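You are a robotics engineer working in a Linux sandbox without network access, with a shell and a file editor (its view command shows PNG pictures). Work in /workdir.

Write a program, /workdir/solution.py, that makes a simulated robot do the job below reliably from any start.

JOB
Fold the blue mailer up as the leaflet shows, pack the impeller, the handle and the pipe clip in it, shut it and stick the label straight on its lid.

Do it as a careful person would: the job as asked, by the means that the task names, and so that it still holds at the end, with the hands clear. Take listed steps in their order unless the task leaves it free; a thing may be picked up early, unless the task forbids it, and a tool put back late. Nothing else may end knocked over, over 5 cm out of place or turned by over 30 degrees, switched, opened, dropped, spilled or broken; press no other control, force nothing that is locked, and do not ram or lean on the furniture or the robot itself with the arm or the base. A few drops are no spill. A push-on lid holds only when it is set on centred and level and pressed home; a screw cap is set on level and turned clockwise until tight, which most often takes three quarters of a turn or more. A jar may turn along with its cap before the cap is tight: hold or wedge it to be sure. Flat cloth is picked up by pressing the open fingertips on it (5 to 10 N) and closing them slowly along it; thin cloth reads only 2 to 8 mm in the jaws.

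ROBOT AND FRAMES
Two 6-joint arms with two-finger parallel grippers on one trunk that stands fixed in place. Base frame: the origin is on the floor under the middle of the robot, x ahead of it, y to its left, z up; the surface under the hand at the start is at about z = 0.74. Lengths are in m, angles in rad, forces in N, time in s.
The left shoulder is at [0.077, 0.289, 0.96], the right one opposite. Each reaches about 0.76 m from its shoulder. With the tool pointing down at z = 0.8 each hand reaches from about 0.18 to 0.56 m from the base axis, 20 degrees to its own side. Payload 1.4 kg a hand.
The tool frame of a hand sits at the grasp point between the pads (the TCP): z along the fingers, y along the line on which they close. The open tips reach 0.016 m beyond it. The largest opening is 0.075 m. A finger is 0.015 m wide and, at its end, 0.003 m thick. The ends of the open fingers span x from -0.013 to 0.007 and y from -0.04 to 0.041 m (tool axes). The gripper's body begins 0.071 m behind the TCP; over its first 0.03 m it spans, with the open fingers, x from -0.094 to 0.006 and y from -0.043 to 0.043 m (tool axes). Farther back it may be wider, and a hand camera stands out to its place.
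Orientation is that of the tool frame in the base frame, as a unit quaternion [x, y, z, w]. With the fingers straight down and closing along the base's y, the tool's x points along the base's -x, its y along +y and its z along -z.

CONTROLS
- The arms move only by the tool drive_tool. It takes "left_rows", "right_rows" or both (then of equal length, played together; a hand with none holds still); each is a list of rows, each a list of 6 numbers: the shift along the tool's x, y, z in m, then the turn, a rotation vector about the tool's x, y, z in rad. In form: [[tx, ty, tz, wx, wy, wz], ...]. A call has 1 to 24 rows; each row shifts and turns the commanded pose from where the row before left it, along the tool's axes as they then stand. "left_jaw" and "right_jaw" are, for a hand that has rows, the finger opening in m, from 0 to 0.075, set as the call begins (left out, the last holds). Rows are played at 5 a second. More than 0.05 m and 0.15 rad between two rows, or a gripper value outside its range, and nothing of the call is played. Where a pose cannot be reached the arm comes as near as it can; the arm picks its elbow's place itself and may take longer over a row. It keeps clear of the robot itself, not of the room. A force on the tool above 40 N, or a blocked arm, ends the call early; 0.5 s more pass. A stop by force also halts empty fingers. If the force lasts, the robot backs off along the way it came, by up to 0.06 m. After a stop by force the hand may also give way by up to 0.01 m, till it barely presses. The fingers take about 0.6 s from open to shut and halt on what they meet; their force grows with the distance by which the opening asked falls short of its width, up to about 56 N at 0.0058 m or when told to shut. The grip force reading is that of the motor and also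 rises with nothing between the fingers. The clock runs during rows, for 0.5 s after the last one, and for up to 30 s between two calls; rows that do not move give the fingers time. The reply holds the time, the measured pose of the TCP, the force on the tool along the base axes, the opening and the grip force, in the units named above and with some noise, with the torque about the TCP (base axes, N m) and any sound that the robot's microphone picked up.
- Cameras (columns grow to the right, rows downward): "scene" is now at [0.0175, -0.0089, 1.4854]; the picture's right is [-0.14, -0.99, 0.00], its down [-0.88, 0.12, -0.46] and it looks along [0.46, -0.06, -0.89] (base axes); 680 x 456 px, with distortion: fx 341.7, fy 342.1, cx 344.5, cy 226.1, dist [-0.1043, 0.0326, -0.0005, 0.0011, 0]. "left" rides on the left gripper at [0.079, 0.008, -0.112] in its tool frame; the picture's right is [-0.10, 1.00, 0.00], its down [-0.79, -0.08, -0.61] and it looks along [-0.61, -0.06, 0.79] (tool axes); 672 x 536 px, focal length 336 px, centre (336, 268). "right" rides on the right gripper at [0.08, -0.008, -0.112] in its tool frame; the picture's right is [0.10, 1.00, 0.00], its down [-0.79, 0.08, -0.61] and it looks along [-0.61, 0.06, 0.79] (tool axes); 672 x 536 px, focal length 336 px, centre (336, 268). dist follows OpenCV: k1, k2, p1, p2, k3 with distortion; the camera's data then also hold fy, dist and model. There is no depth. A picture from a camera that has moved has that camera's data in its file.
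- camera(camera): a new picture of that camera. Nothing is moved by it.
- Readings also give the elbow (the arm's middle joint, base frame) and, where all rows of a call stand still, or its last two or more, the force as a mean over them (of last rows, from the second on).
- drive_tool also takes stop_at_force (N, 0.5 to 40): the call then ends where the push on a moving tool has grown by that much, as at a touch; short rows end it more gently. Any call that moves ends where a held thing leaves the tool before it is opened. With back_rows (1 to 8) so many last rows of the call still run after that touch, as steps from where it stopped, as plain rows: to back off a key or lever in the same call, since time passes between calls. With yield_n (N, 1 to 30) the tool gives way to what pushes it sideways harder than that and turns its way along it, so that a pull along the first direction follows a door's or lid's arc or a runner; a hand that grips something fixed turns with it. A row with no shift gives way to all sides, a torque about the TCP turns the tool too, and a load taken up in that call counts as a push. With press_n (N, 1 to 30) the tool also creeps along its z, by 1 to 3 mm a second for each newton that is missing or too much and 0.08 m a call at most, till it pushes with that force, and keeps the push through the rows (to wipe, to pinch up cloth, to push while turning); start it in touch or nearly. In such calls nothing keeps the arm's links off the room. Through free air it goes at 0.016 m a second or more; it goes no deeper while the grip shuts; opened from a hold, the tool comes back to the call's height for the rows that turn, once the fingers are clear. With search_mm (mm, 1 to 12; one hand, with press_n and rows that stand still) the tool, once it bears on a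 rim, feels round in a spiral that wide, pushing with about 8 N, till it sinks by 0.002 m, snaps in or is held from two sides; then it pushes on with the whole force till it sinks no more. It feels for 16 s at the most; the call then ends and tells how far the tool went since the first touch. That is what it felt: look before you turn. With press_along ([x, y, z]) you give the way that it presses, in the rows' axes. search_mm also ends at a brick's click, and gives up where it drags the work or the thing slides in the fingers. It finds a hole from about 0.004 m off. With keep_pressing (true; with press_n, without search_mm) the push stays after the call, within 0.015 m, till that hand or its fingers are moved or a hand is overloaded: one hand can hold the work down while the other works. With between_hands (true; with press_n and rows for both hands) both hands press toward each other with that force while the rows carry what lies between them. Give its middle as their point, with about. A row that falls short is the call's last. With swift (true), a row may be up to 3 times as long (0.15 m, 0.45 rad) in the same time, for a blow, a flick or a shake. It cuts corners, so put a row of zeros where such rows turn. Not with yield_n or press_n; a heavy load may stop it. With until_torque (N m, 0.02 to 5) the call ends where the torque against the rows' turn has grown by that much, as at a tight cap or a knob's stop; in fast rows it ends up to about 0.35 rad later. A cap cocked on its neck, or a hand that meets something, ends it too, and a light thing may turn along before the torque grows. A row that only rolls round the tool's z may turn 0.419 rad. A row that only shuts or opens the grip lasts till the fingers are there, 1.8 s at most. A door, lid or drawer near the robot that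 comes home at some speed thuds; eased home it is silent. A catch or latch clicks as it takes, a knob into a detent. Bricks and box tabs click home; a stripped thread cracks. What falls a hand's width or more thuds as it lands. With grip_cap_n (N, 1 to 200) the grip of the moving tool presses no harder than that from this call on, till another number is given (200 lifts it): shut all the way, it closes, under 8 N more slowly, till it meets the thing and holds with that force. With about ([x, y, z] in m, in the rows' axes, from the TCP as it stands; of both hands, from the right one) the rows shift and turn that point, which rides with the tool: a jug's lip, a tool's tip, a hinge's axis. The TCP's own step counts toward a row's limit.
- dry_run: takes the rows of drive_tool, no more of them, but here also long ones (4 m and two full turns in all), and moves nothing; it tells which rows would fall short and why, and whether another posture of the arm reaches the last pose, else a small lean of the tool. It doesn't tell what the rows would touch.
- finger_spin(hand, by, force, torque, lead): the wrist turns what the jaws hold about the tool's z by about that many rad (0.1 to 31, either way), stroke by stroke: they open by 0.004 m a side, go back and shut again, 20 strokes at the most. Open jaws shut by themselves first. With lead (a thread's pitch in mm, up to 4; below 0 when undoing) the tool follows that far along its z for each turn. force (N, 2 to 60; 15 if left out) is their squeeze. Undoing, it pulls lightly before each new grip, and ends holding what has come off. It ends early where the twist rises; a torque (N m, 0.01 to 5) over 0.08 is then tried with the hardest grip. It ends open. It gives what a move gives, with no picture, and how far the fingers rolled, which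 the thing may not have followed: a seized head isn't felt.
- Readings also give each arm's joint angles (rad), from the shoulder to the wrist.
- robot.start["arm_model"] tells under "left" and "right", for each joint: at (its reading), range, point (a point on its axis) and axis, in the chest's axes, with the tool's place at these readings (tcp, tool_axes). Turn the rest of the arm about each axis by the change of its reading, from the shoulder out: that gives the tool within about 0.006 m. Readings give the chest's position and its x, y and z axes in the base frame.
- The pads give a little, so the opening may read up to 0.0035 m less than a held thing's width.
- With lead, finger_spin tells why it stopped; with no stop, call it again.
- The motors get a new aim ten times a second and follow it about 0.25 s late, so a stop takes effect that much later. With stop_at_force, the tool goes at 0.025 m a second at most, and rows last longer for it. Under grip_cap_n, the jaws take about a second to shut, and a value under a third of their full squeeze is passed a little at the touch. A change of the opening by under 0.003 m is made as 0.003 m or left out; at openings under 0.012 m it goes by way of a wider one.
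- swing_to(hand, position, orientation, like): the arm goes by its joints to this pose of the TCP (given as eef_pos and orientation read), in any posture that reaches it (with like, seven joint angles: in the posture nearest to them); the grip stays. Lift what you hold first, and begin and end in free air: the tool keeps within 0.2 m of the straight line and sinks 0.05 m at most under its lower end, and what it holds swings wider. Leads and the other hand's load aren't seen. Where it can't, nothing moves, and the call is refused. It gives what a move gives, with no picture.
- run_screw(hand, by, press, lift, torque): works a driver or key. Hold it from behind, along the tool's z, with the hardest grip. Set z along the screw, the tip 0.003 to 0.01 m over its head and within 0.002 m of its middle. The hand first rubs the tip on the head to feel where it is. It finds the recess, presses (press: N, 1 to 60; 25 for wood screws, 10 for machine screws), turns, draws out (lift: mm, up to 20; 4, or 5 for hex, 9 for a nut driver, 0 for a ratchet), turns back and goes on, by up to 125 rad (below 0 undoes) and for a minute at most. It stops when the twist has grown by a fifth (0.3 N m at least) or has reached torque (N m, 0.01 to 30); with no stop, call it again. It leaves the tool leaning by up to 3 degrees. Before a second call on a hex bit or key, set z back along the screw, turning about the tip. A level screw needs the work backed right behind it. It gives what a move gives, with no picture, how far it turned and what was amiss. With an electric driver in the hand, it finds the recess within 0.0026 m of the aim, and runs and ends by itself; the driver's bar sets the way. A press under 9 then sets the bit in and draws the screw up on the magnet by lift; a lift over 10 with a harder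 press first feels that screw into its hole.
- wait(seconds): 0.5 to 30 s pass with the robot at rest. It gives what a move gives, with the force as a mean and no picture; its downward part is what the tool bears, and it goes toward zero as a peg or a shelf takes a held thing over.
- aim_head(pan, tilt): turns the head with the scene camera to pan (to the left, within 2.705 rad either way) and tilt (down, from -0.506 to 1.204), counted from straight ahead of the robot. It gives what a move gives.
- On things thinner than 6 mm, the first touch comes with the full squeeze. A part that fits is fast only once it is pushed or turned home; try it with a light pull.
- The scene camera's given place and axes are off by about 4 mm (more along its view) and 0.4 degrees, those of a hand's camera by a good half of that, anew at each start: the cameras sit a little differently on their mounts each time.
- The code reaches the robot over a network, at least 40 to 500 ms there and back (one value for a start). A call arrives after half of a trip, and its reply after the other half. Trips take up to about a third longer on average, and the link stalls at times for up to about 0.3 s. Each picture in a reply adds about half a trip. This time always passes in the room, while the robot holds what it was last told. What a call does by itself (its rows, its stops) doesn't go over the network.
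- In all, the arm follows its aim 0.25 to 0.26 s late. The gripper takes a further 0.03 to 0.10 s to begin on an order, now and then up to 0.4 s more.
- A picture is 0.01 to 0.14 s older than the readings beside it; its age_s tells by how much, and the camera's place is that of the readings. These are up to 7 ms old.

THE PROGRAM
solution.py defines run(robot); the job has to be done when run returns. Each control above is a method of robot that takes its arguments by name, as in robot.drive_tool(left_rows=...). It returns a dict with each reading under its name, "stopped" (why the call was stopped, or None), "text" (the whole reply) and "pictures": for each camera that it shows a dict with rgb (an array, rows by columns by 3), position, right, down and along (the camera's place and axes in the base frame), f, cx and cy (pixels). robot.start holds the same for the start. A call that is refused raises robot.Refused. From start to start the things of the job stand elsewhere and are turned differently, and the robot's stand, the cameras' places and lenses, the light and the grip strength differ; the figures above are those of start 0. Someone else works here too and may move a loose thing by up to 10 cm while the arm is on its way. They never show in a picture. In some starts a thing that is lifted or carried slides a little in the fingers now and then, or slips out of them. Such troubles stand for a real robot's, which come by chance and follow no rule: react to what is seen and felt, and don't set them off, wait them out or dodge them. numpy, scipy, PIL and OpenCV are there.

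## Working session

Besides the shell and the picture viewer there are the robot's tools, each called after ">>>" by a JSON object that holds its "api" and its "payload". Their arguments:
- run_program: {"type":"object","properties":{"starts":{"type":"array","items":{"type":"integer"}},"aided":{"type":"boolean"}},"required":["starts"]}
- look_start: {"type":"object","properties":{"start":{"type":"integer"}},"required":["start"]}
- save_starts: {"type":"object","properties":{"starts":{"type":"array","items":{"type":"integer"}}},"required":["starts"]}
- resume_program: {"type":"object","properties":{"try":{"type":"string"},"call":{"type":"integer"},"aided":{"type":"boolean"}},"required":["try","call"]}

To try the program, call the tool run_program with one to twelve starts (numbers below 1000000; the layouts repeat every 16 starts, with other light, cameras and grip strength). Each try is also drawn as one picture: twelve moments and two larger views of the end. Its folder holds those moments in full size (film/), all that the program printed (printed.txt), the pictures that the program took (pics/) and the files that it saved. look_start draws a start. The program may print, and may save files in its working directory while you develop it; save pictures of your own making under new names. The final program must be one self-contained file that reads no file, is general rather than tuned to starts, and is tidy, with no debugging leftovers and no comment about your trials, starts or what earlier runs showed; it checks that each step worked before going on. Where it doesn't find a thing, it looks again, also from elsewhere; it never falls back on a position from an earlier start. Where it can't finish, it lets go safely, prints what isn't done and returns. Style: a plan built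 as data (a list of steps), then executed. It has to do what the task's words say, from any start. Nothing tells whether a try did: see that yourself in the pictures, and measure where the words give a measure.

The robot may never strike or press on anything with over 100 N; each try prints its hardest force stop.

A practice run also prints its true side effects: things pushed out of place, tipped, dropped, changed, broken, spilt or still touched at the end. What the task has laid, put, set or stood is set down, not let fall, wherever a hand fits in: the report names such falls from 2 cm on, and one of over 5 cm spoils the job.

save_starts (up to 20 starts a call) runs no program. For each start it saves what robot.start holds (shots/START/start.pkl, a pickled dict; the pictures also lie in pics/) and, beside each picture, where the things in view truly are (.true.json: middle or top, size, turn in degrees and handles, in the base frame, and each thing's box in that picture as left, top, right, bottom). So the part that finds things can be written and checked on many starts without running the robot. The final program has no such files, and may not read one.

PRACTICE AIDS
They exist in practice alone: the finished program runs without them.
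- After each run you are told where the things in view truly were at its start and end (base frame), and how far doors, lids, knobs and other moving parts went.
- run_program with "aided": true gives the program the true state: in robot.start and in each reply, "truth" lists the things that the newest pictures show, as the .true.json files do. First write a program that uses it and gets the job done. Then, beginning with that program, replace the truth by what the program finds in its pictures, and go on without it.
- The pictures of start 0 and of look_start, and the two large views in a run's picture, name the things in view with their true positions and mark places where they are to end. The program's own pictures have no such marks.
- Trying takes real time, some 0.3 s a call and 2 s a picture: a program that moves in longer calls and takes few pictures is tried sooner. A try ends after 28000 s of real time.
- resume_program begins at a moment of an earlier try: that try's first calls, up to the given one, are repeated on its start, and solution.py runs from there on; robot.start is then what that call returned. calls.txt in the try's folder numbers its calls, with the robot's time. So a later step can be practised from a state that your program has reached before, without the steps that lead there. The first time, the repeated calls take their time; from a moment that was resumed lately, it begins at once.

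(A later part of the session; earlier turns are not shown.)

>>> {"api": "run_program", "payload": {"starts": [0], "aided": true}}

```text
start 0: the program ran to its end; ended at 29 s after 17 calls; force stops 0; side effects: wp mailer is still touched; wp mailer right inner is still touched; picture: runs/013_start0/film.png
truly, at the start (base frame, m): blue mailer middle [0.395, -0.12, 0.741], turned -68.0 degrees; impeller middle [0.401, 0.254, 0.748], turned -122.0 degrees; blue mailer inside top [0.399, -0.118, 0.743], turned -68.0 degrees; handle middle [0.273, 0.15, 0.748], turned -152.0 degrees; pipe clip middle [0.431, 0.106, 0.748], turned 1.0 degrees; label middle [0.517, -0.489, 0.815], turned -67.0 degrees; blue mailer left inner wall middle [0.321, 0.062, 0.741], turned to 0.0 degrees (shut 90.0, open 0.0); blue mailer right front ear middle [0.354, -0.256, 0.741], turned to -0.0 degrees (shut 90.0, open 0.0); blue mailer front wall middle [0.312, -0.154, 0.741], turned to 0.0 degrees (shut 90.0, open 0.0); blue mailer left wall top middle [0.335, 0.028, 0.741], turned to 0.0 degrees (shut 90.0, open 0.0); blue mailer right outer wall middle [0.441, -0.233, 0.741], turned to -0.0 degrees (shut 90.0, open 0.0); blue mailer left outer wall middle [0.349, -0.006, 0.741], turned to -0.0 degrees (shut 90.0, open 0.0); blue mailer right wall top middle [0.455, -0.268, 0.741], turned to 0.0 degrees (shut 90.0, open 0.0); blue mailer left back ear middle [0.436, 0.016, 0.741], turned to 0.0 degrees (shut 90.0, open 0.0); blue mailer right inner wall middle [0.469, -0.302, 0.741], turned to 0.0 degrees (shut 90.0, open 0.0); blue mailer left front ear middle [0.271, -0.052, 0.741], turned to -0.0 degrees (shut 90.0, open 0.0)
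truly, at the end (base frame, m): blue mailer middle [0.396, -0.121, 0.741], turned -68.0 degrees; impeller middle [0.401, 0.254, 0.748], turned -122.0 degrees; blue mailer inside top [0.4, -0.12, 0.743], turned -68.0 degrees; handle middle [0.273, 0.15, 0.748], turned -152.0 degrees; label middle [0.517, -0.489, 0.815], turned -67.0 degrees; blue mailer right inner wall middle [0.471, -0.303, 0.748], turned to 2.0 degrees (shut 90.0, open 0.0); blue mailer left outer wall middle [0.349, -0.008, 0.742], turned to 0.0 degrees (shut 90.0, open 0.0); blue mailer right wall top middle [0.457, -0.269, 0.744], turned to 2.1 degrees (shut 90.0, open 0.0); blue mailer left wall top middle [0.335, 0.027, 0.742], turned to -0.0 degrees (shut 90.0, open 0.0); blue mailer left front ear middle [0.272, -0.053, 0.742], turned to 0.0 degrees (shut 90.0, open 0.0); blue mailer left back ear middle [0.437, 0.015, 0.742], turned to 0.0 degrees (shut 90.0, open 0.0); blue mailer right outer wall middle [0.443, -0.234, 0.743], turned to 1.8 degrees (shut 90.0, open 0.0); blue mailer left inner wall middle [0.321, 0.061, 0.742], turned to -0.0 degrees (shut 90.0, open 0.0); blue mailer front wall middle [0.313, -0.156, 0.742], turned to 0.0 degrees (shut 90.0, open 0.0); blue mailer back wall middle [0.48, -0.087, 0.742], turned to -0.0 degrees (shut 90.0, open 0.0); blue mailer right back ear middle [0.521, -0.189, 0.742], turned to 0.0 degrees (shut 90.0, open 0.0)
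truly, parts that move: blue mailer left inner wall turns from 90 (shut) to 0 (open) degrees: 0 at the start, 0 to 0 on the way, -0 at the end; blue mailer right front ear turns from 90 (shut) to 0 (open) degrees: -0 at the start, -0 to -0 on the way, -0 at the end; blue mailer front wall turns from 90 (shut) to 0 (open) degrees: 0 at the start, 0 to 0 on the way, 0 at the end; blue mailer left wall top turns from 90 (shut) to 0 (open) degrees: 0 at the start, 0 to 0 on the way, -0 at the end; blue mailer right outer wall turns from 90 (shut) to 0 (open) degrees: -0 at the start, -0 to 1.8 on the way, 1.8 at the end; blue mailer left outer wall turns from 90 (shut) to 0 (open) degrees: -0 at the start, -0 to -0 on the way, 0 at the end; blue mailer right wall top turns from 90 (shut) to 0 (open) degrees: 0 at the start, 0 to 2.1 on the way, 2.1 at the end; blue mailer left back ear turns from 90 (shut) to 0 (open) degrees: 0 at the start, 0 to 0 on the way, 0 at the end
calib left 188 0.12 shift [ 4.95    6.4004 -4.5113] [ 0.6255  1.0504 -0.6162]
l press t=11.8 l:[-3.4 74.4  2.5] F[ 2.  3. 20.] j49.7 box[0.396, -0.121, 0.741],-68.0,0 
calib right 167 0.29 shift [-0.3001  2.5189 -1.4644] [-1.8078  0.8466 -2.0018]
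calib right 129 0.36 shift [ 0.3105  1.2701 -1.7278] [-1.3203  0.8912 -2.2593]
r near t=22.3 r:[  -0.7 -233.4    8.6] F[-2.  1.  0.] j0.0 box[0.396, -0.121, 0.741],-68.0,0 
r down t=24.7 r:[   0.9 -234.6   -4. ] F[0. 1. 3.] j0.0 box[0.396, -0.121, 0.741],-68.0,0 
r push t=26.2 r:[   1.2 -226.7   -3.1] F[ 3. -6.  0.] j0.0 box[0.396, -0.121, 0.741],-68.0,0 
r up t=28.8 r:[   1.4 -225.9    7. ] F[ 1. -6. -2.] j0.0 box[0.396, -0.121, 0.741],-68.0,0 riw=2 row=2 rwt=2
EXC right unreachable [ 0.4874 -0.3447  0.7761] q=[-0.2295  1.4271  0.4143  1.5359  1.071  -0.7359] e=0.06150176639748151 [227, 217, 176, 156, 125, 120]
```

>>> {"api": "run_program", "payload": {"starts": [5], "aided": true}}

```text
start 5: the program ran to its end; ended at 99 s after 43 calls; force stops 0; side effects: wp mailer is still touched; picture: runs/014_start5/film.png
truly, at the start (base frame, m): blue mailer middle [0.327, -0.083, 0.741], turned -104.0 degrees; impeller middle [0.507, 0.085, 0.748], turned 26.0 degrees; blue mailer inside top [0.331, -0.084, 0.743], turned -104.0 degrees; handle middle [0.43, 0.287, 0.748], turned 113.0 degrees; pipe clip middle [0.514, 0.286, 0.748], turned 140.0 degrees; label middle [0.462, -0.372, 0.815], turned -58.0 degrees; blue mailer front wall middle [0.239, -0.061, 0.741], turned to 0.0 degrees (shut 90.0, open 0.0); blue mailer right front ear middle [0.213, -0.168, 0.741], turned to -0.0 degrees (shut 90.0, open 0.0); blue mailer right outer wall middle [0.297, -0.202, 0.741], turned to -0.0 degrees (shut 90.0, open 0.0); blue mailer left front ear middle [0.267, 0.045, 0.741], turned to -0.0 degrees (shut 90.0, open 0.0); blue mailer left outer wall middle [0.357, 0.036, 0.741], turned to -0.0 degrees (shut 90.0, open 0.0); blue mailer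 right wall top middle [0.288, -0.238, 0.741], turned to 0.0 degrees (shut 90.0, open 0.0); blue mailer back wall middle [0.415, -0.105, 0.741], turned to -0.0 degrees (shut 90.0, open 0.0); blue mailer right back ear middle [0.386, -0.212, 0.741], turned to 0.0 degrees (shut 90.0, open 0.0); blue mailer left wall top middle [0.366, 0.072, 0.741], turned to 0.0 degrees (shut 90.0, open 0.0); blue mailer right inner wall middle [0.279, -0.274, 0.741], turned to 0.0 degrees (shut 90.0, open 0.0)
truly, at the end (base frame, m): blue mailer middle [0.335, -0.066, 0.741], turned -102.0 degrees; impeller middle [0.507, 0.085, 0.748], turned 26.0 degrees; blue mailer inside top [0.339, -0.067, 0.743], turned -102.0 degrees; handle middle [0.43, 0.287, 0.748], turned 113.0 degrees; pipe clip middle [0.514, 0.286, 0.748], turned 140.0 degrees; label middle [0.462, -0.372, 0.815], turned -58.0 degrees; blue mailer right inner wall middle [0.293, -0.258, 0.744], turned to 1.1 degrees (shut 90.0, open 0.0); blue mailer left outer wall middle [0.361, 0.054, 0.742], turned to 0.0 degrees (shut 90.0, open 0.0); blue mailer right wall top middle [0.301, -0.222, 0.742], turned to 1.0 degrees (shut 90.0, open 0.0); blue mailer left wall top middle [0.369, 0.09, 0.742], turned to -0.0 degrees (shut 90.0, open 0.0); blue mailer left back ear middle [0.446, 0.023, 0.742], turned to 0.0 degrees (shut 90.0, open 0.0); blue mailer left front ear middle [0.271, 0.061, 0.742], turned to 0.0 degrees (shut 90.0, open 0.0); blue mailer back wall middle [0.423, -0.085, 0.741], turned to -0.0 degrees (shut 90.0, open 0.0); blue mailer front wall middle [0.247, -0.046, 0.742], turned to 0.0 degrees (shut 90.0, open 0.0); blue mailer right outer wall middle [0.309, -0.185, 0.742], turned to 0.6 degrees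 (shut 90.0, open 0.0); blue mailer left inner wall middle [0.377, 0.126, 0.742], turned to -0.0 degrees (shut 90.0, open 0.0)
truly, parts that move: blue mailer front wall turns from 90 (shut) to 0 (open) degrees: 0 at the start, 0 to 0 on the way, 0 at the end; blue mailer right front ear turns from 90 (shut) to 0 (open) degrees: -0 at the start, -0 to -0 on the way, 0 at the end; blue mailer right outer wall turns from 90 (shut) to 0 (open) degrees: -0 at the start, -0 to 5.2 on the way, 0.6 at the end; blue mailer left front ear turns from 90 (shut) to 0 (open) degrees: -0 at the start, -0 to -0 on the way, 0 at the end; blue mailer left outer wall turns from 90 (shut) to 0 (open) degrees: -0 at the start, -0 to -0 on the way, 0 at the end; blue mailer right wall top turns from 90 (shut) to 0 (open) degrees: 0 at the start, 0 to 5.7 on the way, 1 at the end; blue mailer back wall turns from 90 (shut) to 0 (open) degrees: -0 at the start, -0 to -0 on the way, -0 at the end; blue mailer right back ear turns from 90 (shut) to 0 (open) degrees: 0 at the start, 0 to 0 on the way, 0 at the end
own t=22.0 r:[  -1.5 -235.6   -1.7] F[ 1. -0.  6.] j0.0 box[0.327, -0.083, 0.741],-104.0,0 
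r push t=23.2 r:[  -1.  -228.5   -1.4] F[-3. -5.  2.] j0.0 box[0.327, -0.083, 0.741],-104.0,0 
r up t=25.4 r:[  -0.2 -227.3   10.4] F[-1. -5. -3.] j0.0 box[0.327, -0.083, 0.741],-104.0,0 riw=2 row=2 rwt=3
r tilt t=30.0 r:[  -1.4 -228.9   20.2] F[-2. -1.  1.] j0.0 box[0.327, -0.083, 0.741],-104.0,0 riw=4 row=5 rwt=4
  !! None ["right hand out of reach, approached as far as the arm can: row 1 (row 1: the arm would meet the robot's body; short by 0.011 m and 0.052 rad)"]
r under t=31.0 r:[  -1.4 -229.1   20.3] F[-3. -1.  1.] j0.0 box[0.327, -0.083, 0.741],-104.0,0 riw=4 row=5 rwt=4
  !! None ["right hand out of reach, approached as far as the arm can: row 8 (row 8: the arm would meet the robot's body; short by 0.003 m and 0.0 rad)"]
r under t=33.3 r:[   0.8 -227.8   10.6] F[ -1. -12.   3.] j0.0 box[0.33, -0.079, 0.741],-103.0,0 riw=6 rwt=5
r arc60 t=36.0 r:[  -0.3 -226.2   13.4] F[  3. -15.   0.] j0.0 box[0.335, -0.065, 0.741],-102.0,0 riw=6 rwt=6
r back t=38.1 r:[  -1.  -230.6    4.9] F[-1. -3.  1.] j0.0 box[0.335, -0.065, 0.741],-102.0,0 riw=3 rwt=3
wait t=48.7 box[0.335, -0.065, 0.741],-102.0,0 riw=3 rwt=3
  !! None ["right hand out of reach, approached as far as the arm can: row 1 (row 1: the arm would meet the robot's body; short by 0.014 m and 0.035 rad)"]
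r arc90 t=49.5 r:[  -0.9 -230.6    4.8] F[-1. -3.  2.] j0.0 box[0.335, -0.065, 0.741],-102.0,0 riw=3 rwt=3
  !! None ["right hand out of reach, approached as far as the arm can: row 4 (row 4: the arm would meet the robot's body; short by 0.006 m and 0.0 rad)"]
r back t=51.0 r:[  -0.  -235.    12.5] F[-2.  2.  1.] j0.0 box[0.335, -0.065, 0.741],-102.0,0 riw=1 rwt=1
wait t=61.6 box[0.335, -0.065, 0.741],-102.0,0 riw=1 rwt=1
r arc110 t=66.2 r:[  -3.6 -166.7   20. ] F[ 1. -1.  2.] j0.0 box[0.335, -0.066, 0.741],-102.0,0 riw=1 rwt=1
  !! None ["right hand out of reach, approached as far as the arm can: row 10 (row 10: the arm would meet the robot's body; short by 0.004 m and 0.0 rad)"]
r back t=69.0 r:[  -4.9 -227.7   18.4] F[-3.  2.  3.] j0.0 box[0.335, -0.066, 0.741],-102.0,0 riw=1 rwt=1
wait t=79.6 box[0.335, -0.066, 0.741],-102.0,0 riw=1 rwt=1
r arc130 t=85.0 r:[  -5.8 -150.3    9.9] F[-1. -1.  2.] j0.0 box[0.335, -0.066, 0.741],-102.0,0 riw=1 rwt=1
r back t=88.5 r:[  -5.9 -227.5   19.5] F[-3.  1.  1.] j0.0 box[0.335, -0.066, 0.741],-102.0,0 riw=1 rwt=1
wait t=99.1 box[0.335, -0.066, 0.741],-102.0,0 riw=1 rwt=1
```

```bash
cd /workdir; ls; ls dev; cat dev/lib1.py; cat dev/main.py; cat dev/build.sh
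```

```text
__pycache__
dev
pics
runs
shots
solution.py
start0
an4.py
base0.py
blank.py
build.sh
camu.py
e1.py
e2.py
e3.py
e4.py
e5.py
e6.py
e7.py
e8.py
e9.py
fit0.py
kin0.py
lib1.py
main.py
mont.py
import numpy as np, cv2, json, pickle, time
from scipy.spatial.transform import Rotation as Rot
from scipy.optimize import least_squares
from scipy.ndimage import map_coordinates
np.set_printoptions(precision=4, suppress=True, linewidth=170)
D=np.pi/180
DOWN = np.array([[-1.,0,0],[0,1,0],[0,0,-1]])
TIP=np.array([0.002,0,0.016])
def rx(a): return rotv([a*D,0,0])
def ry(a): return rotv([0,a*D,0])
def rz(a): return rotv([0,0,a*D])
def T(p=(0,0,0),R=np.eye(3)):
    M=np.eye(4);M[:3,:3]=R;M[:3,3]=p;return M
def inv(M): return T(-M[:3,:3].T@M[:3,3],M[:3,:3].T)
def ori(yaw=0,lean=0,side=0):
    "yaw: heading of the tool's -x; lean>0: points along the heading; side>0: points to the heading's left"
    return rz(yaw)@rx(side)@ry(-lean)@DOWN
def lerp(A,B,step=0.02,turn=0.09,n=None):
    w=logr(A[:3,:3].T@B[:3,:3]); n=n or int(max(1,np.ceil(np.linalg.norm(B[:3,3]-A[:3,3])/step),np.ceil(np.linalg.norm(w)/turn)))
    return [T(A[:3,3]+(B[:3,3]-A[:3,3])*k/n,A[:3,:3]@rotv(w*k/n)) for k in range(1,n+1)]
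class Arm:
    def __init__(s,h,start):
        s.h=h; s.k=Kin(start['arm_model'][h]); s.read(start)
        s.qc=s.q.copy(); s.cmd=s.fk(s.q); s.qd=s.q.copy(); s.dir=np.zeros(6)
        s.up=UP.copy(); s.dn=DN.copy(); s.C=np.eye(4); s.goal=s.tip()
    def fk(s,q): return T(*s.k.fk(q))
    def read(s,r):
        q=np.array(r[s.h+'_joint angles'])[Kin.J]; J=s.k.jac(q)[:3]; s.q=q+J.T@np.linalg.solve(J@J.T+0.03*np.eye(3),r[s.h+'_eef_pos']-s.k.fk(q)[0]); s.force=np.array(r[s.h+'_force']); s.jaw=r[s.h+'_gripper_width']; s.grip=r[s.h+'_grasp_force']
    def tip(s): return s.C@s.fk(s.q)@T(TIP)
    def ik(s,M,q):
        M=inv(s.C)@M@T(-TIP); q,e=s.k.ik(M[:3,3],M[:3,:3],q)
        if e>1e-3: raise RuntimeError(f'{s.h} unreachable {M[:3,3]} q={q} e={e}')
        return q
    def plan(s,poses,force=None):
        out=[]
        for M in poses:
            q=s.ik(M,s.qd); d=q-s.qd; s.dir=np.where(np.abs(d)>4e-4,np.sign(d),s.dir); s.qd=q; s.goal=M
            qc=q+np.where(s.dir>0,s.up,np.where(s.dir<0,s.dn,(s.up+s.dn)/2))
            if force is not None:
                p,R=s.k.fk(q); qc=qc+s.k.jac(q).T@np.r_[force,np.cross(R@TIP,force)]/KP
            out.append(np.clip(qc,s.k.rng[:,0]+0.02,s.k.rng[:,1]-0.02))
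        return out
    def learn(s,q0):
        e=s.qc-s.q; short=(s.qd-s.q)*s.dir>0; moved=(s.q-q0)*s.dir>0.0015; k=short|moved
        s.up=np.where(k&(s.dir>0),np.clip(e,UP-0.012,UP+0.015),s.up); s.dn=np.where(k&(s.dir<0),np.clip(e,DN-0.015,DN+0.012),s.dn)
        return np.linalg.norm((s.tip()-s.goal)[:3,3])
    def row(s,qc):
        M=s.fk(qc); E=inv(s.cmd)@M; s.cmd=M; s.qc=qc
        return [float(v) for v in (*E[:3,3],*logr(E[:3,:3]))]
KP=np.array([80,80,80,10,10,10.]); UP=np.array([5.7,15,12,8,9.5,11.5])*1e-3; DN=np.array([-5.7,-21,-14,-13,-10.5,-10.5])*1e-3
LEVER=np.array([.35,.4,.4,.24,.18,.05])
class Bot:
    verbose=False
    def __init__(s,robot):
        s.r=robot; s.last=robot.start; s.a={h:Arm(h,robot.start) for h in('left','right')}; s.L=s.a['left'];s.R=s.a['right']; s.truth={}; s.log=[]
        s.take(robot.start)
    def take(s,r):
        s.last=r
        if 'left_joint angles' in r:
            for a in s.a.values(): a.read(r)
            s.log.append({h:(a.q,a.qc,a.qd,a.dir,a.force,np.array(r[h+'_ft_torque'])) for h,a in s.a.items()})
        s.fresh=[t['name'] for t in r.get('truth',[])]
        for t in r.get('truth',[]): s.truth[t['name']]=t
        x=[l for l in r['text'].split('\n') if not l.startswith(('left_','right_','chest','head','t:','taken')) and 'joints allow' not in l]
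        if x or r['stopped']: print('  !!',r['stopped'],x)
        return r
    def play(s,paths,hold=2,force={},**kw):
        qs={h:s.a[h].plan(p,force.get(h)) for h,p in paths.items()}; n=max(map(len,qs.values()))+hold
        qs={h:q+[q[-1]]*(n-len(q)) for h,q in qs.items()}; rows={h:[] for h in qs}
        for k in range(n):
            m=1
            for h in qs:
                E=inv(s.a[h].cmd)@s.a[h].fk(qs[h][k]); m=max(m,int(np.ceil(max(np.linalg.norm(E[:3,3])/0.046,np.linalg.norm(logr(E[:3,:3]))/0.14))))
            for h in qs:
                q0=s.a[h].qc
                for j in range(1,m+1): rows[h].append(s.a[h].row(q0+(qs[h][k]-q0)*j/m))
        for k in range(0,len(rows[h]),24):
            r=s.take(s.r.drive_tool(**{h+'_rows':rows[h][k:k+24] for h in rows},**kw))
            if r['stopped']: raise RuntimeError('stopped')
        return r
    def go(s,step=0.025,turn=0.1,hold=2,force={},fix=0,tol=0.0009,**kw):
        tg={h:kw.pop(h) for h in s.a if h in kw}; paths={}
        for h,t in tg.items():
            p=[s.a[h].goal]
            for M in (t if isinstance(t,list) else [t]): p+=lerp(p[-1],M,step,turn)
            paths[h]=p[1:]
        q0={h:s.a[h].q for h in tg}
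        r=s.play(paths,hold,force,**kw)
        for it in range(fix):
            todo=[h for h in tg if s.a[h].learn(q0[h])>tol]; q0={h:s.a[h].q for h in tg}
            if s.verbose: print('   fix',it,*[(np.round((s.a[h].tip()-s.a[h].goal)[:3,3]*1000,1),np.round((s.a[h].qd-s.a[h].q)*1000).astype(int),s.a[h].dir.astype(int)) for h in tg])
            if not todo: break
            for h in todo:
                a=s.a[h]; e=a.qd-a.q; a.dir=np.where(np.abs(e)*LEVER>0.0004,np.sign(e),a.dir)
            r=s.play({h:[s.a[h].goal] for h in todo},1,force)
        return r
    def frame(s):
        m=s.truth['blue mailer']; return T([*m['centre'][:2],0.74],rz(m['yaw']+90))
    def cam(s,c): return s.take(s.r.camera(camera=c))['pictures'][c]
    def calib(s,h,F=None):
        a=s.a[h]; c=s.cam(h); F=s.frame() if F is None else F; P,N=samples(); W=P@F[:3,:3].T+F[:3,3]; Nw=N@F[:3,:3].T
        w=logr(a.C[:3,:3]); x0=np.r_[a.C[:3,:3]@c['position']+a.C[:3,3]-c['position'],w]
        x,ok,E,n,res=fitcam(c,W,Nw,x0)
        if ok.sum()>50 and res<0.5:
            R=rotv(x[3:]); old=a.tip(); a.C=T(c['position']+x[:3]-R@c['position'],R); a.goal=a.C@a.fk(a.qd)@T(TIP)
            print('calib',h,ok.sum(),round(res,2),'shift',(a.tip()-old)[:3,3]*1000,x[3:]/D)
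        else: print('calib failed',h,ok.sum(),res)
    def show(s,tag,hs=('left','right')):
        F=inv(s.frame()); m=s.truth['blue mailer']; o=f"{tag} t={s.last.get('t')} "
        for h in hs:
            a=s.a[h]; o+=f"{h[0]}:{np.round((F@a.tip())[:3,3]*1000,1)} F{np.round(F[:3,:3]@a.force)} j{a.jaw*1000:.1f} "
        o+=f"box{m['centre']},{m['yaw']},{m['tilt']} "+' '.join(f"{''.join(w[0] for w in n.split()[2:])}={s.truth[n]['now']:.0f}" for n in sorted(s.fresh) if abs(s.truth[n].get('now',0))>0.6)
        print(o)
def P(F,x,y,z,R): return F@T(np.array([x,y,z])/1000,R)
def run(robot):
    b=Bot(robot)
    try: job(b)
    except Exception as e:
        import traceback; print('EXC',e,[f.lineno for f in traceback.extract_tb(e.__traceback__)])
    pickle.dump(b.log,open('log.pkl','wb'))
#!/bin/bash
cd /workdir/dev
{ cat kin0.py; grep -v '^import\|^from' camu.py; grep -v '^import' blank.py | sed 's/ex=136.5/ex=137/;s/ox=57.5/ox=58/'; sed -n '/^def blue/,/^if __name__/p' fit0.py | head -n -1; cat lib1.py "$@" main.py; } > ../solution.py
python3 -m py_compile ../solution.py
```

```bash
cd /workdir; cat dev/kin0.py dev/camu.py dev/blank.py dev/fit0.py dev/e9.py dev/mont.py; ls runs
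```

```text
import numpy as np
from scipy.spatial.transform import Rotation as Rot
def rotv(v):
    a=np.linalg.norm(v)
    if a<1e-12: return np.eye(3)
    k=np.asarray(v)/a; K=np.array([[0,-k[2],k[1]],[k[2],0,-k[0]],[-k[1],k[0],0]])
    return np.eye(3)+np.sin(a)*K+(1-np.cos(a))*K@K
def logr(R): return Rot.from_matrix(R).as_rotvec()
class Kin:
    J=[0,1,3,4,5,6]
    def __init__(s,m,chest=(0,0,0.96)):
        s.at=np.array(m['at'])[s.J]; s.rng=np.array(m['range'])[s.J]
        s.pt=np.array(m['point'])[s.J]+chest; s.ax=np.array(m['axis'])[s.J]; s.ax/=np.linalg.norm(s.ax,axis=1)[:,None]
        s.tcp=np.array(m['tcp'])+chest
        U,_,V=np.linalg.svd(np.array(m['tool_axes']).T); s.R0=U@V
    def fk(s,q,full=False):
        R=np.eye(3);t=np.zeros(3);P=[];A=[]
        for i in range(6):
            p=R@s.pt[i]+t;a=R@s.ax[i];P.append(p);A.append(a)
            Ri=rotv(a*(q[i]-s.at[i])); R=Ri@R; t=Ri@(t-p)+p
        if full: return R@s.tcp+t,R@s.R0,np.array(P),np.array(A)
        return R@s.tcp+t,R@s.R0
    def jac(s,q):
        p,R,P,A=s.fk(q,True); return np.vstack([np.cross(A,p-P).T,A.T])
    def ik(s,p,R,q=None,it=60):
        q=np.array(s.at if q is None else q,float)
        for _ in range(it):
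            p1,R1,P,A=s.fk(q,True); e=np.r_[p-p1,0.2*logr(R@R1.T)]
            if np.linalg.norm(e)<1e-5: break
            J=np.vstack([np.cross(A,p1-P).T,0.2*A.T])
            dq=np.linalg.solve(J.T@J+1e-5*np.eye(6),J.T@e); m=np.abs(dq).max()
            q=np.clip(q+dq*min(1,0.4/m),s.rng[:,0],s.rng[:,1])
        return q,np.linalg.norm(e)
import numpy as np, cv2, json
def load(f):
    c=json.load(open(f[:-4]+'.json')); c={k:(np.array(v) if isinstance(v,list) else v) for k,v in c.items()}
    c['rgb']=cv2.imread(f)[:,:,::-1].copy(); return c
def proj(c,P):
    P=np.atleast_2d(P)-c['position']; x=P@c['right'];y=P@c['down'];z=P@c['along']; x=x/z;y=y/z
    if 'dist' in c:
        k1,k2,p1,p2,k3=c['dist']; r=x*x+y*y; g=1+k1*r+k2*r*r+k3*r**3
        x,y=x*g+2*p1*x*y+p2*(r+2*x*x), y*g+p1*(r+2*y*y)+2*p2*x*y
    return np.c_[c['f']*x+c['cx'],c.get('fy',c['f'])*y+c['cy']]
def ortho(c,o,u,v,nu,nv,res):
    U,V=np.meshgrid(np.arange(nu)*res,np.arange(nv)*res)
    P=o+U.reshape(-1,1)*u+V.reshape(-1,1)*v; uv=proj(c,P).astype(np.float32)
    return cv2.remap(c['rgb'],uv[:,0].reshape(nv,nu),uv[:,1].reshape(nv,nu),cv2.INTER_CUBIC)
import numpy as np
# half outline (Y>=0) in mm: X to the back, Y to the left
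def half(p=None):
    g=dict(fx=-124,ex=136.5,e0=60,e1=121,ec=112,ed=106,ox=57.5,iy=228.5,i0=53,i1=51,wy=135.5,w0=172,w1=205,w2=226,tx=295,ty=72,ly=77.5,lx=233,tr=20)
    if p: g.update(p)
    class G: pass
    G.__dict__; v=type('v',(),g)
    segs=[[(v.fx,12),(v.fx,84)],[(-v.e1,87),(-v.e1,v.ec),(-v.ed,v.ex),(-v.e0-3,v.ex)],[(-v.ox,140),(-v.ox,156)],[(-v.i0,164),(-v.i1,v.iy),(-41,v.iy)],[(-17,v.iy),(17,v.iy)],
      [(41,v.iy),(v.i1,v.iy),(v.i0,164)],[(v.ox,156),(v.ox,140)],[(v.e0+3,v.ex),(v.ed,v.ex),(v.e1,v.ec),(v.e1,100)],[(v.w0,v.wy),(v.w1,v.wy),(v.w2,v.ly+2)],[(v.lx+3,v.ty),(v.tx-v.tr,v.ty)],[(v.tx,v.ty-v.tr),(v.tx,0)]]
    return segs,g
def samples(p=None,n=None):
    segs,g=half(p); s0,_=half(); P=[];N=[]
    for s,z in zip(segs,s0):
        for a,b,a0,b0 in zip(s[:-1],s[1:],z[:-1],z[1:]):
            a=np.array(a,float);b=np.array(b,float);L=np.linalg.norm(np.subtract(b0,a0));k=max(2,int(L/3))
            t=np.linspace(1.5/L,1-1.5/L,k)[:,None];d=(b-a)/np.linalg.norm(b-a)
            P.append(a+t*(b-a));N.append(np.tile([-d[1],d[0]],(k,1)))
    P=np.vstack(P);N=np.vstack(N)
    P=np.vstack([P,P*[1,-1]]);N=np.vstack([N,N*[1,-1]])
    return np.c_[P/1000,np.full(len(P),0.002)],np.c_[N,np.zeros(len(N))]
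from base0 import *; from kin0 import *; from camu import *; from blank import *
from scipy.optimize import least_squares
from scipy.ndimage import map_coordinates
def blue(rgb):
    f=cv2.GaussianBlur(rgb.astype(np.float32),(0,0),0.7); return (f[...,2]-f[...,0])/(f[...,2]+f[...,0]+20),f.mean(2),f[...,0]
def moved(c,x):
    R=rotv(x[3:6]); d=dict(c); d['position']=c['position']+x[:3]
    for k in('right','down','along'): d[k]=R@c[k]
    return d
def edges(c,W,Nw,rad,B):
    uv=proj(c,W); n=proj(c,W+0.001*Nw)-uv; t=proj(c,W+0.001*np.cross(Nw,[0,0,1]))-uv; t/=np.linalg.norm(t,axis=1)[:,None]
    n=n-t*(n*t).sum(1)[:,None]; n/=np.linalg.norm(n,axis=1)[:,None]
    s=np.arange(-rad-4,rad+4.1,0.5); X=uv[:,None]+n[:,None]*s[None,:,None]
    H,Wd=B[0].shape; ok=(X[...,0].min(1)>1)&(X[...,0].max(1)<Wd-2)&(X[...,1].min(1)>1)&(X[...,1].max(1)<H-2)&((W-c['position'])@c['along']>0.03)
    b,l,r=[map_coordinates(k,[X[...,1],X[...,0]],order=1) for k in B]
    sc=(b[:,:-16]-b[:,16:]); good=(b[:,:-16]>0.25)&(b[:,16:]<0.15)&(r[:,16:]>75)
    g=(r[:,9:-7]-r[:,7:-9])*good; i=g.argmax(1); ok&=g.max(1)>5
    k=np.arange(len(W)); i=np.clip(i,1,g.shape[1]-2); a,m,z=g[k,i-1],g[k,i],g[k,i+1]; off=np.clip(0.5*(a-z)/(a-2*m+z-1e-6),-1,1)
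    return ok,uv+n*(s[8:-8][i]+0.5*off)[:,None],n
def fitcam(c,W,Nw,x=None,rads=(40,30,20,10,5,3,3)):
    B=blue(c['rgb']); x=np.zeros(6) if x is None else x
    for rad in rads:
        ok,E,n=edges(moved(c,x),W,Nw,rad,B)
        f=lambda x:np.r_[((proj(moved(c,x),W[ok])-E[ok])*n[ok]).sum(1),x[:3]/0.03,x[3:]/0.1]
        r=least_squares(f,x,loss='soft_l1',f_scale=max(0.4,rad/10)); x=r.x
    return x,ok,E,n,np.median(np.abs(r.fun[:-6]))
if __name__=='__main__':
    import glob
    a=np.radians(22.15);Rm=rz(a);O=np.array([0.395,-0.12,0.74]); P,N=samples(); W=P@Rm.T+O;Nw=N@Rm.T
    obs=[]
    for f in sorted(glob.glob('../runs/00[23]_start0/pics/*.png')):
        c=load(f)
        if c['along'][2]>-0.5: continue
        x,ok,E,n,res=fitcam(c,W,Nw)
        if ok.sum()<60 or res>0.6: print(f[-13:],'bad',ok.sum(),res); continue
        obs.append((c,x,ok,E,n,f))
    keys=list(half()[1]); g0=np.array([half()[1][k] for k in keys],float)
    def F(z):
        P,_=samples(dict(zip(keys,z[:len(keys)]))); W=P@Rm.T+O; out=[(z[:len(keys)]-g0)/3,[(z[keys.index('iy')]-228.5)*10]]
        for i,(c,x,ok,E,n,f) in enumerate(obs): out.append(((proj(moved(c,z[len(keys)+6*i:][:6]),W[ok])-E[ok])*n[ok]).sum(1))
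        return np.concatenate(out)
    r=least_squares(F,np.r_[g0,np.concatenate([o[1] for o in obs])],loss='soft_l1',f_scale=0.4,x_scale='jac',max_nfev=15)
    print(dict(zip(keys,np.round(r.x[:len(keys)],1).tolist())),np.median(np.abs(r.fun)))
    for i,(c,_,ok,E,n,f) in enumerate(obs):
        x=r.x[len(keys)+6*i:][:6]; Rc=np.c_[c['right'],c['down'],c['along']]; tip=Rc@np.array([0,-0.005,0.15])
        print(f[-25:],ok.sum(),'dpos',np.round(x[:3]*1000,1),'drot',np.round(x[3:]/D,2),'tip',np.round(1000*(x[:3]+rotv(x[3:])@tip-tip),1))
def job(b):
    F=b.frame()
    RL=ori(-80,35); Y=F[:3,1]; Z=F[:3,2]
    b.go(left=P(F,0,70,50,RL),right=P(F,0,-220,60,ori(0,2,8)),left_jaw=0.05,right_jaw=0.0,fix=1)
    b.calib('left')
    b.go(left=P(F,0,70,10,RL),fix=1); b.go(left=P(F,0,70,3,RL),step=0.002)
    b.go(left=P(F,0,70,2,RL),force={'left':[0,0,-15]}); b.show('l press',['left'])
    b.calib('right')
    def pose(y,z,s=0): return P(F,0,y,z,ori(0,2,s))
    y0=-235
    b.go(right=pose(y0,15),fix=3); b.calib('right'); b.go(right=pose(y0,8),fix=3); b.show('r near',['right'])
    b.go(right=pose(y0,-1),step=0.002,force={'right':-Z*2}); b.show('r down',['right'])
    b.go(right=pose(y0+3,-1),force={'right':Y*5-Z*2}); b.show(f'r push',['right'])
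    b.go(right=pose(y0+3,10),step=0.002,force={'right':Y*5}); b.show(f'r up',['right'])
    b.go(right=pose(y0+4,25,50),step=0.002,turn=0.05,force={'right':Y*4}); b.show(f'r tilt',['right']); b.cam('right')
    b.go(right=pose(y0+50,20,55),step=0.004); b.show(f'r under',['right']); b.cam('right')
    b.go(right=pose(-140,20,55),step=0.004); b.show(f'r under',['right']); b.cam('right')
    for A in(60,90,110,130):
        b.go(right=[pose(-88-50*np.cos(a*D)-5*np.sin(a*D),50*np.sin(a*D),55) for a in range(30,A+1,10)],step=0.006); b.show(f'r arc{A}',['right']); b.cam('right')
        b.go(right=[pose(-88-50*np.cos(a*D)-5*np.sin(a*D),50*np.sin(a*D),55) for a in range(A,19,-10)],step=0.01); b.show(f'r back',['right'])
        b.take(b.r.wait(seconds=10)); b.show('wait',[])
    b.cam('right');b.cam('left')
import sys,cv2,numpy as np,os
# usage: mont.py out cols scale files...   (hand pictures are turned upright)
out,cols,sc=sys.argv[1],int(sys.argv[2]),float(sys.argv[3]); ims=[]
for f in sys.argv[4:]:
    im=cv2.imread(f)
    if f.endswith(('_left.png','_right.png')): im=im[::-1,::-1].copy()
    im=cv2.resize(im,None,fx=sc,fy=sc,interpolation=cv2.INTER_AREA if sc<1 else cv2.INTER_CUBIC)
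    cv2.putText(im,os.path.basename(f)[:-4],(3,14),0,0.5,(0,255,255),1); ims.append(im)
H=max(i.shape[0] for i in ims);W=max(i.shape[1] for i in ims)
g=np.zeros((H*((len(ims)+cols-1)//cols),W*cols,3),np.uint8)
for k,i in enumerate(ims): g[k//cols*H:k//cols*H+i.shape[0],k%cols*W:k%cols*W+i.shape[1]]=i
cv2.imwrite(out,g)
002_start0
003_start0
004_start0
005_start0
006_start0
007_start0
008_start0
009_start0
010_start0
011_start0
012_start0
013_start0
014_start5
```

View /workdir/start0/pics/000_scene.png

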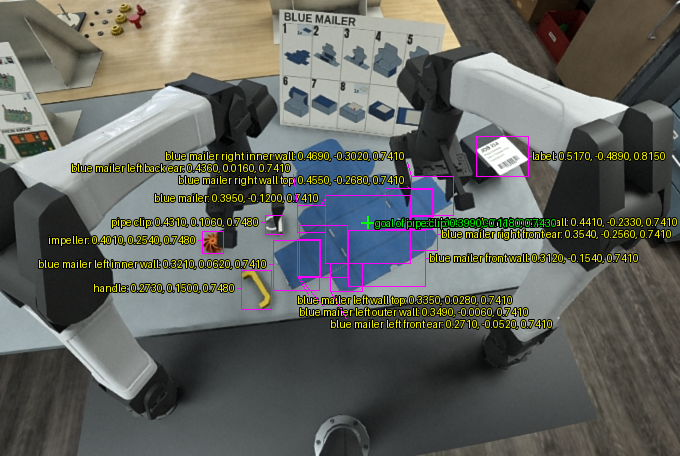

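```bash
cd /workdir; cat runs/014_start5/printed.txt; cat runs/013_start0/printed.txt; ls runs/014_start5 runs/014_start5/pics runs/002_start0/pics; python3 - <<E
import cv2
im=cv2.imread('runs/002_start0/pics/010_right.png')[::-1,::-1]
cv2.imwrite('/tmp/leaf.png',cv2.resize(im,None,fx=2,fy=2,interpolation=cv2.INTER_CUBIC))
E
```

```text
calib left 180 0.14 shift [ 5.3358  5.2868 -7.271 ] [ 3.3255 -2.9919 -3.3932]
l press t=12.9 l:[-1.5 70.7  0.7] F[ 0.  1. 17.] j49.9 box[0.327, -0.083, 0.741],-104.0,0 
calib right 173 0.36 shift [ 1.6622  0.469  -1.4532] [-0.8077  2.1765 -2.3606]
calib right 129 0.33 shift [ 3.8455  0.3011 -0.6652] [-0.7214  1.4659 -2.3152]
r near t=20.0 r:[   0.3 -235.     8.3] F[ 3. -0. -2.] j0.0 box[0.327, -0.083, 0.741],-104.0,0 
r down t=22.0 r:[  -1.5 -235.6   -1.7] F[ 1. -0.  6.] j0.0 box[0.327, -0.083, 0.741],-104.0,0 
r push t=23.2 r:[  -1.  -228.5   -1.4] F[-3. -5.  2.] j0.0 box[0.327, -0.083, 0.741],-104.0,0 
r up t=25.4 r:[  -0.2 -227.3   10.4] F[-1. -5. -3.] j0.0 box[0.327, -0.083, 0.741],-104.0,0 riw=2 row=2 rwt=3
r tilt t=30.0 r:[  -1.4 -228.9   20.2] F[-2. -1.  1.] j0.0 box[0.327, -0.083, 0.741],-104.0,0 riw=4 row=5 rwt=4
  !! None ["right hand out of reach, approached as far as the arm can: row 1 (row 1: the arm would meet the robot's body; short by 0.011 m and 0.052 rad)"]
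r under t=31.0 r:[  -1.4 -229.1   20.3] F[-3. -1.  1.] j0.0 box[0.327, -0.083, 0.741],-104.0,0 riw=4 row=5 rwt=4
  !! None ["right hand out of reach, approached as far as the arm can: row 8 (row 8: the arm would meet the robot's body; short by 0.003 m and 0.0 rad)"]
r under t=33.3 r:[   0.8 -227.8   10.6] F[ -1. -12.   3.] j0.0 box[0.33, -0.079, 0.741],-103.0,0 riw=6 rwt=5
r arc60 t=36.0 r:[  -0.3 -226.2   13.4] F[  3. -15.   0.] j0.0 box[0.335, -0.065, 0.741],-102.0,0 riw=6 rwt=6
r back t=38.1 r:[  -1.  -230.6    4.9] F[-1. -3.  1.] j0.0 box[0.335, -0.065, 0.741],-102.0,0 riw=3 rwt=3
wait t=48.7 box[0.335, -0.065, 0.741],-102.0,0 riw=3 rwt=3
  !! None ["right hand out of reach, approached as far as the arm can: row 1 (row 1: the arm would meet the robot's body; short by 0.014 m and 0.035 rad)"]
r arc90 t=49.5 r:[  -0.9 -230.6    4.8] F[-1. -3.  2.] j0.0 box[0.335, -0.065, 0.741],-102.0,0 riw=3 rwt=3
  !! None ["right hand out of reach, approached as far as the arm can: row 4 (row 4: the arm would meet the robot's body; short by 0.006 m and 0.0 rad)"]
r back t=51.0 r:[  -0.  -235.    12.5] F[-2.  2.  1.] j0.0 box[0.335, -0.065, 0.741],-102.0,0 riw=1 rwt=1
wait t=61.6 box[0.335, -0.065, 0.741],-102.0,0 riw=1 rwt=1
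r arc110 t=66.2 r:[  -3.6 -166.7   20. ] F[ 1. -1.  2.] j0.0 box[0.335, -0.066, 0.741],-102.0,0 riw=1 rwt=1
  !! None ["right hand out of reach, approached as far as the arm can: row 10 (row 10: the arm would meet the robot's body; short by 0.004 m and 0.0 rad)"]
r back t=69.0 r:[  -4.9 -227.7   18.4] F[-3.  2.  3.] j0.0 box[0.335, -0.066, 0.741],-102.0,0 riw=1 rwt=1
wait t=79.6 box[0.335, -0.066, 0.741],-102.0,0 riw=1 rwt=1
r arc130 t=85.0 r:[  -5.8 -150.3    9.9] F[-1. -1.  2.] j0.0 box[0.335, -0.066, 0.741],-102.0,0 riw=1 rwt=1
r back t=88.5 r:[  -5.9 -227.5   19.5] F[-3.  1.  1.] j0.0 box[0.335, -0.066, 0.741],-102.0,0 riw=1 rwt=1
wait t=99.1 box[0.335, -0.066, 0.741],-102.0,0 riw=1 rwt=1
calib left 188 0.12 shift [ 4.95    6.4004 -4.5113] [ 0.6255  1.0504 -0.6162]
l press t=11.8 l:[-3.4 74.4  2.5] F[ 2.  3. 20.] j49.7 box[0.396, -0.121, 0.741],-68.0,0 
calib right 167 0.29 shift [-0.3001  2.5189 -1.4644] [-1.8078  0.8466 -2.0018]
calib right 129 0.36 shift [ 0.3105  1.2701 -1.7278] [-1.3203  0.8912 -2.2593]
r near t=22.3 r:[  -0.7 -233.4    8.6] F[-2.  1.  0.] j0.0 box[0.396, -0.121, 0.741],-68.0,0 
r down t=24.7 r:[   0.9 -234.6   -4. ] F[0. 1. 3.] j0.0 box[0.396, -0.121, 0.741],-68.0,0 
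r push t=26.2 r:[   1.2 -226.7   -3.1] F[ 3. -6.  0.] j0.0 box[0.396, -0.121, 0.741],-68.0,0 
r up t=28.8 r:[   1.4 -225.9    7. ] F[ 1. -6. -2.] j0.0 box[0.396, -0.121, 0.741],-68.0,0 riw=2 row=2 rwt=2
EXC right unreachable [ 0.4874 -0.3447  0.7761] q=[-0.2295  1.4271  0.4143  1.5359  1.071  -0.7359] e=0.06150176639748151 [227, 217, 176, 156, 125, 120]
runs/002_start0/pics:
000_left.json
000_left.png
000_right.json
000_right.png
000_scene.json
000_scene.png
002_scene.json
002_scene.png
008_right.json
008_right.png
010_right.json
010_right.png
013_right.json
013_right.png
015_right.json
015_right.png
017_right.json
017_right.png

runs/014_start5:
calls.txt
film
film.png
log.pkl
pics
printed.txt
solution.py

runs/014_start5/pics:
000_left.json
000_left.png
000_right.json
000_right.png
000_scene.json
000_scene.png
005_left.json
005_left.png
011_right.json
011_right.png
017_right.json
017_right.png
026_right.json
026_right.png
028_right.json
028_right.png
030_right.json
030_right.png
033_right.json
033_right.png
038_right.json
038_right.png
043_right.json
043_right.png
050_right.json
050_right.png
054_right.json
054_right.png
055_left.json
055_left.png
```

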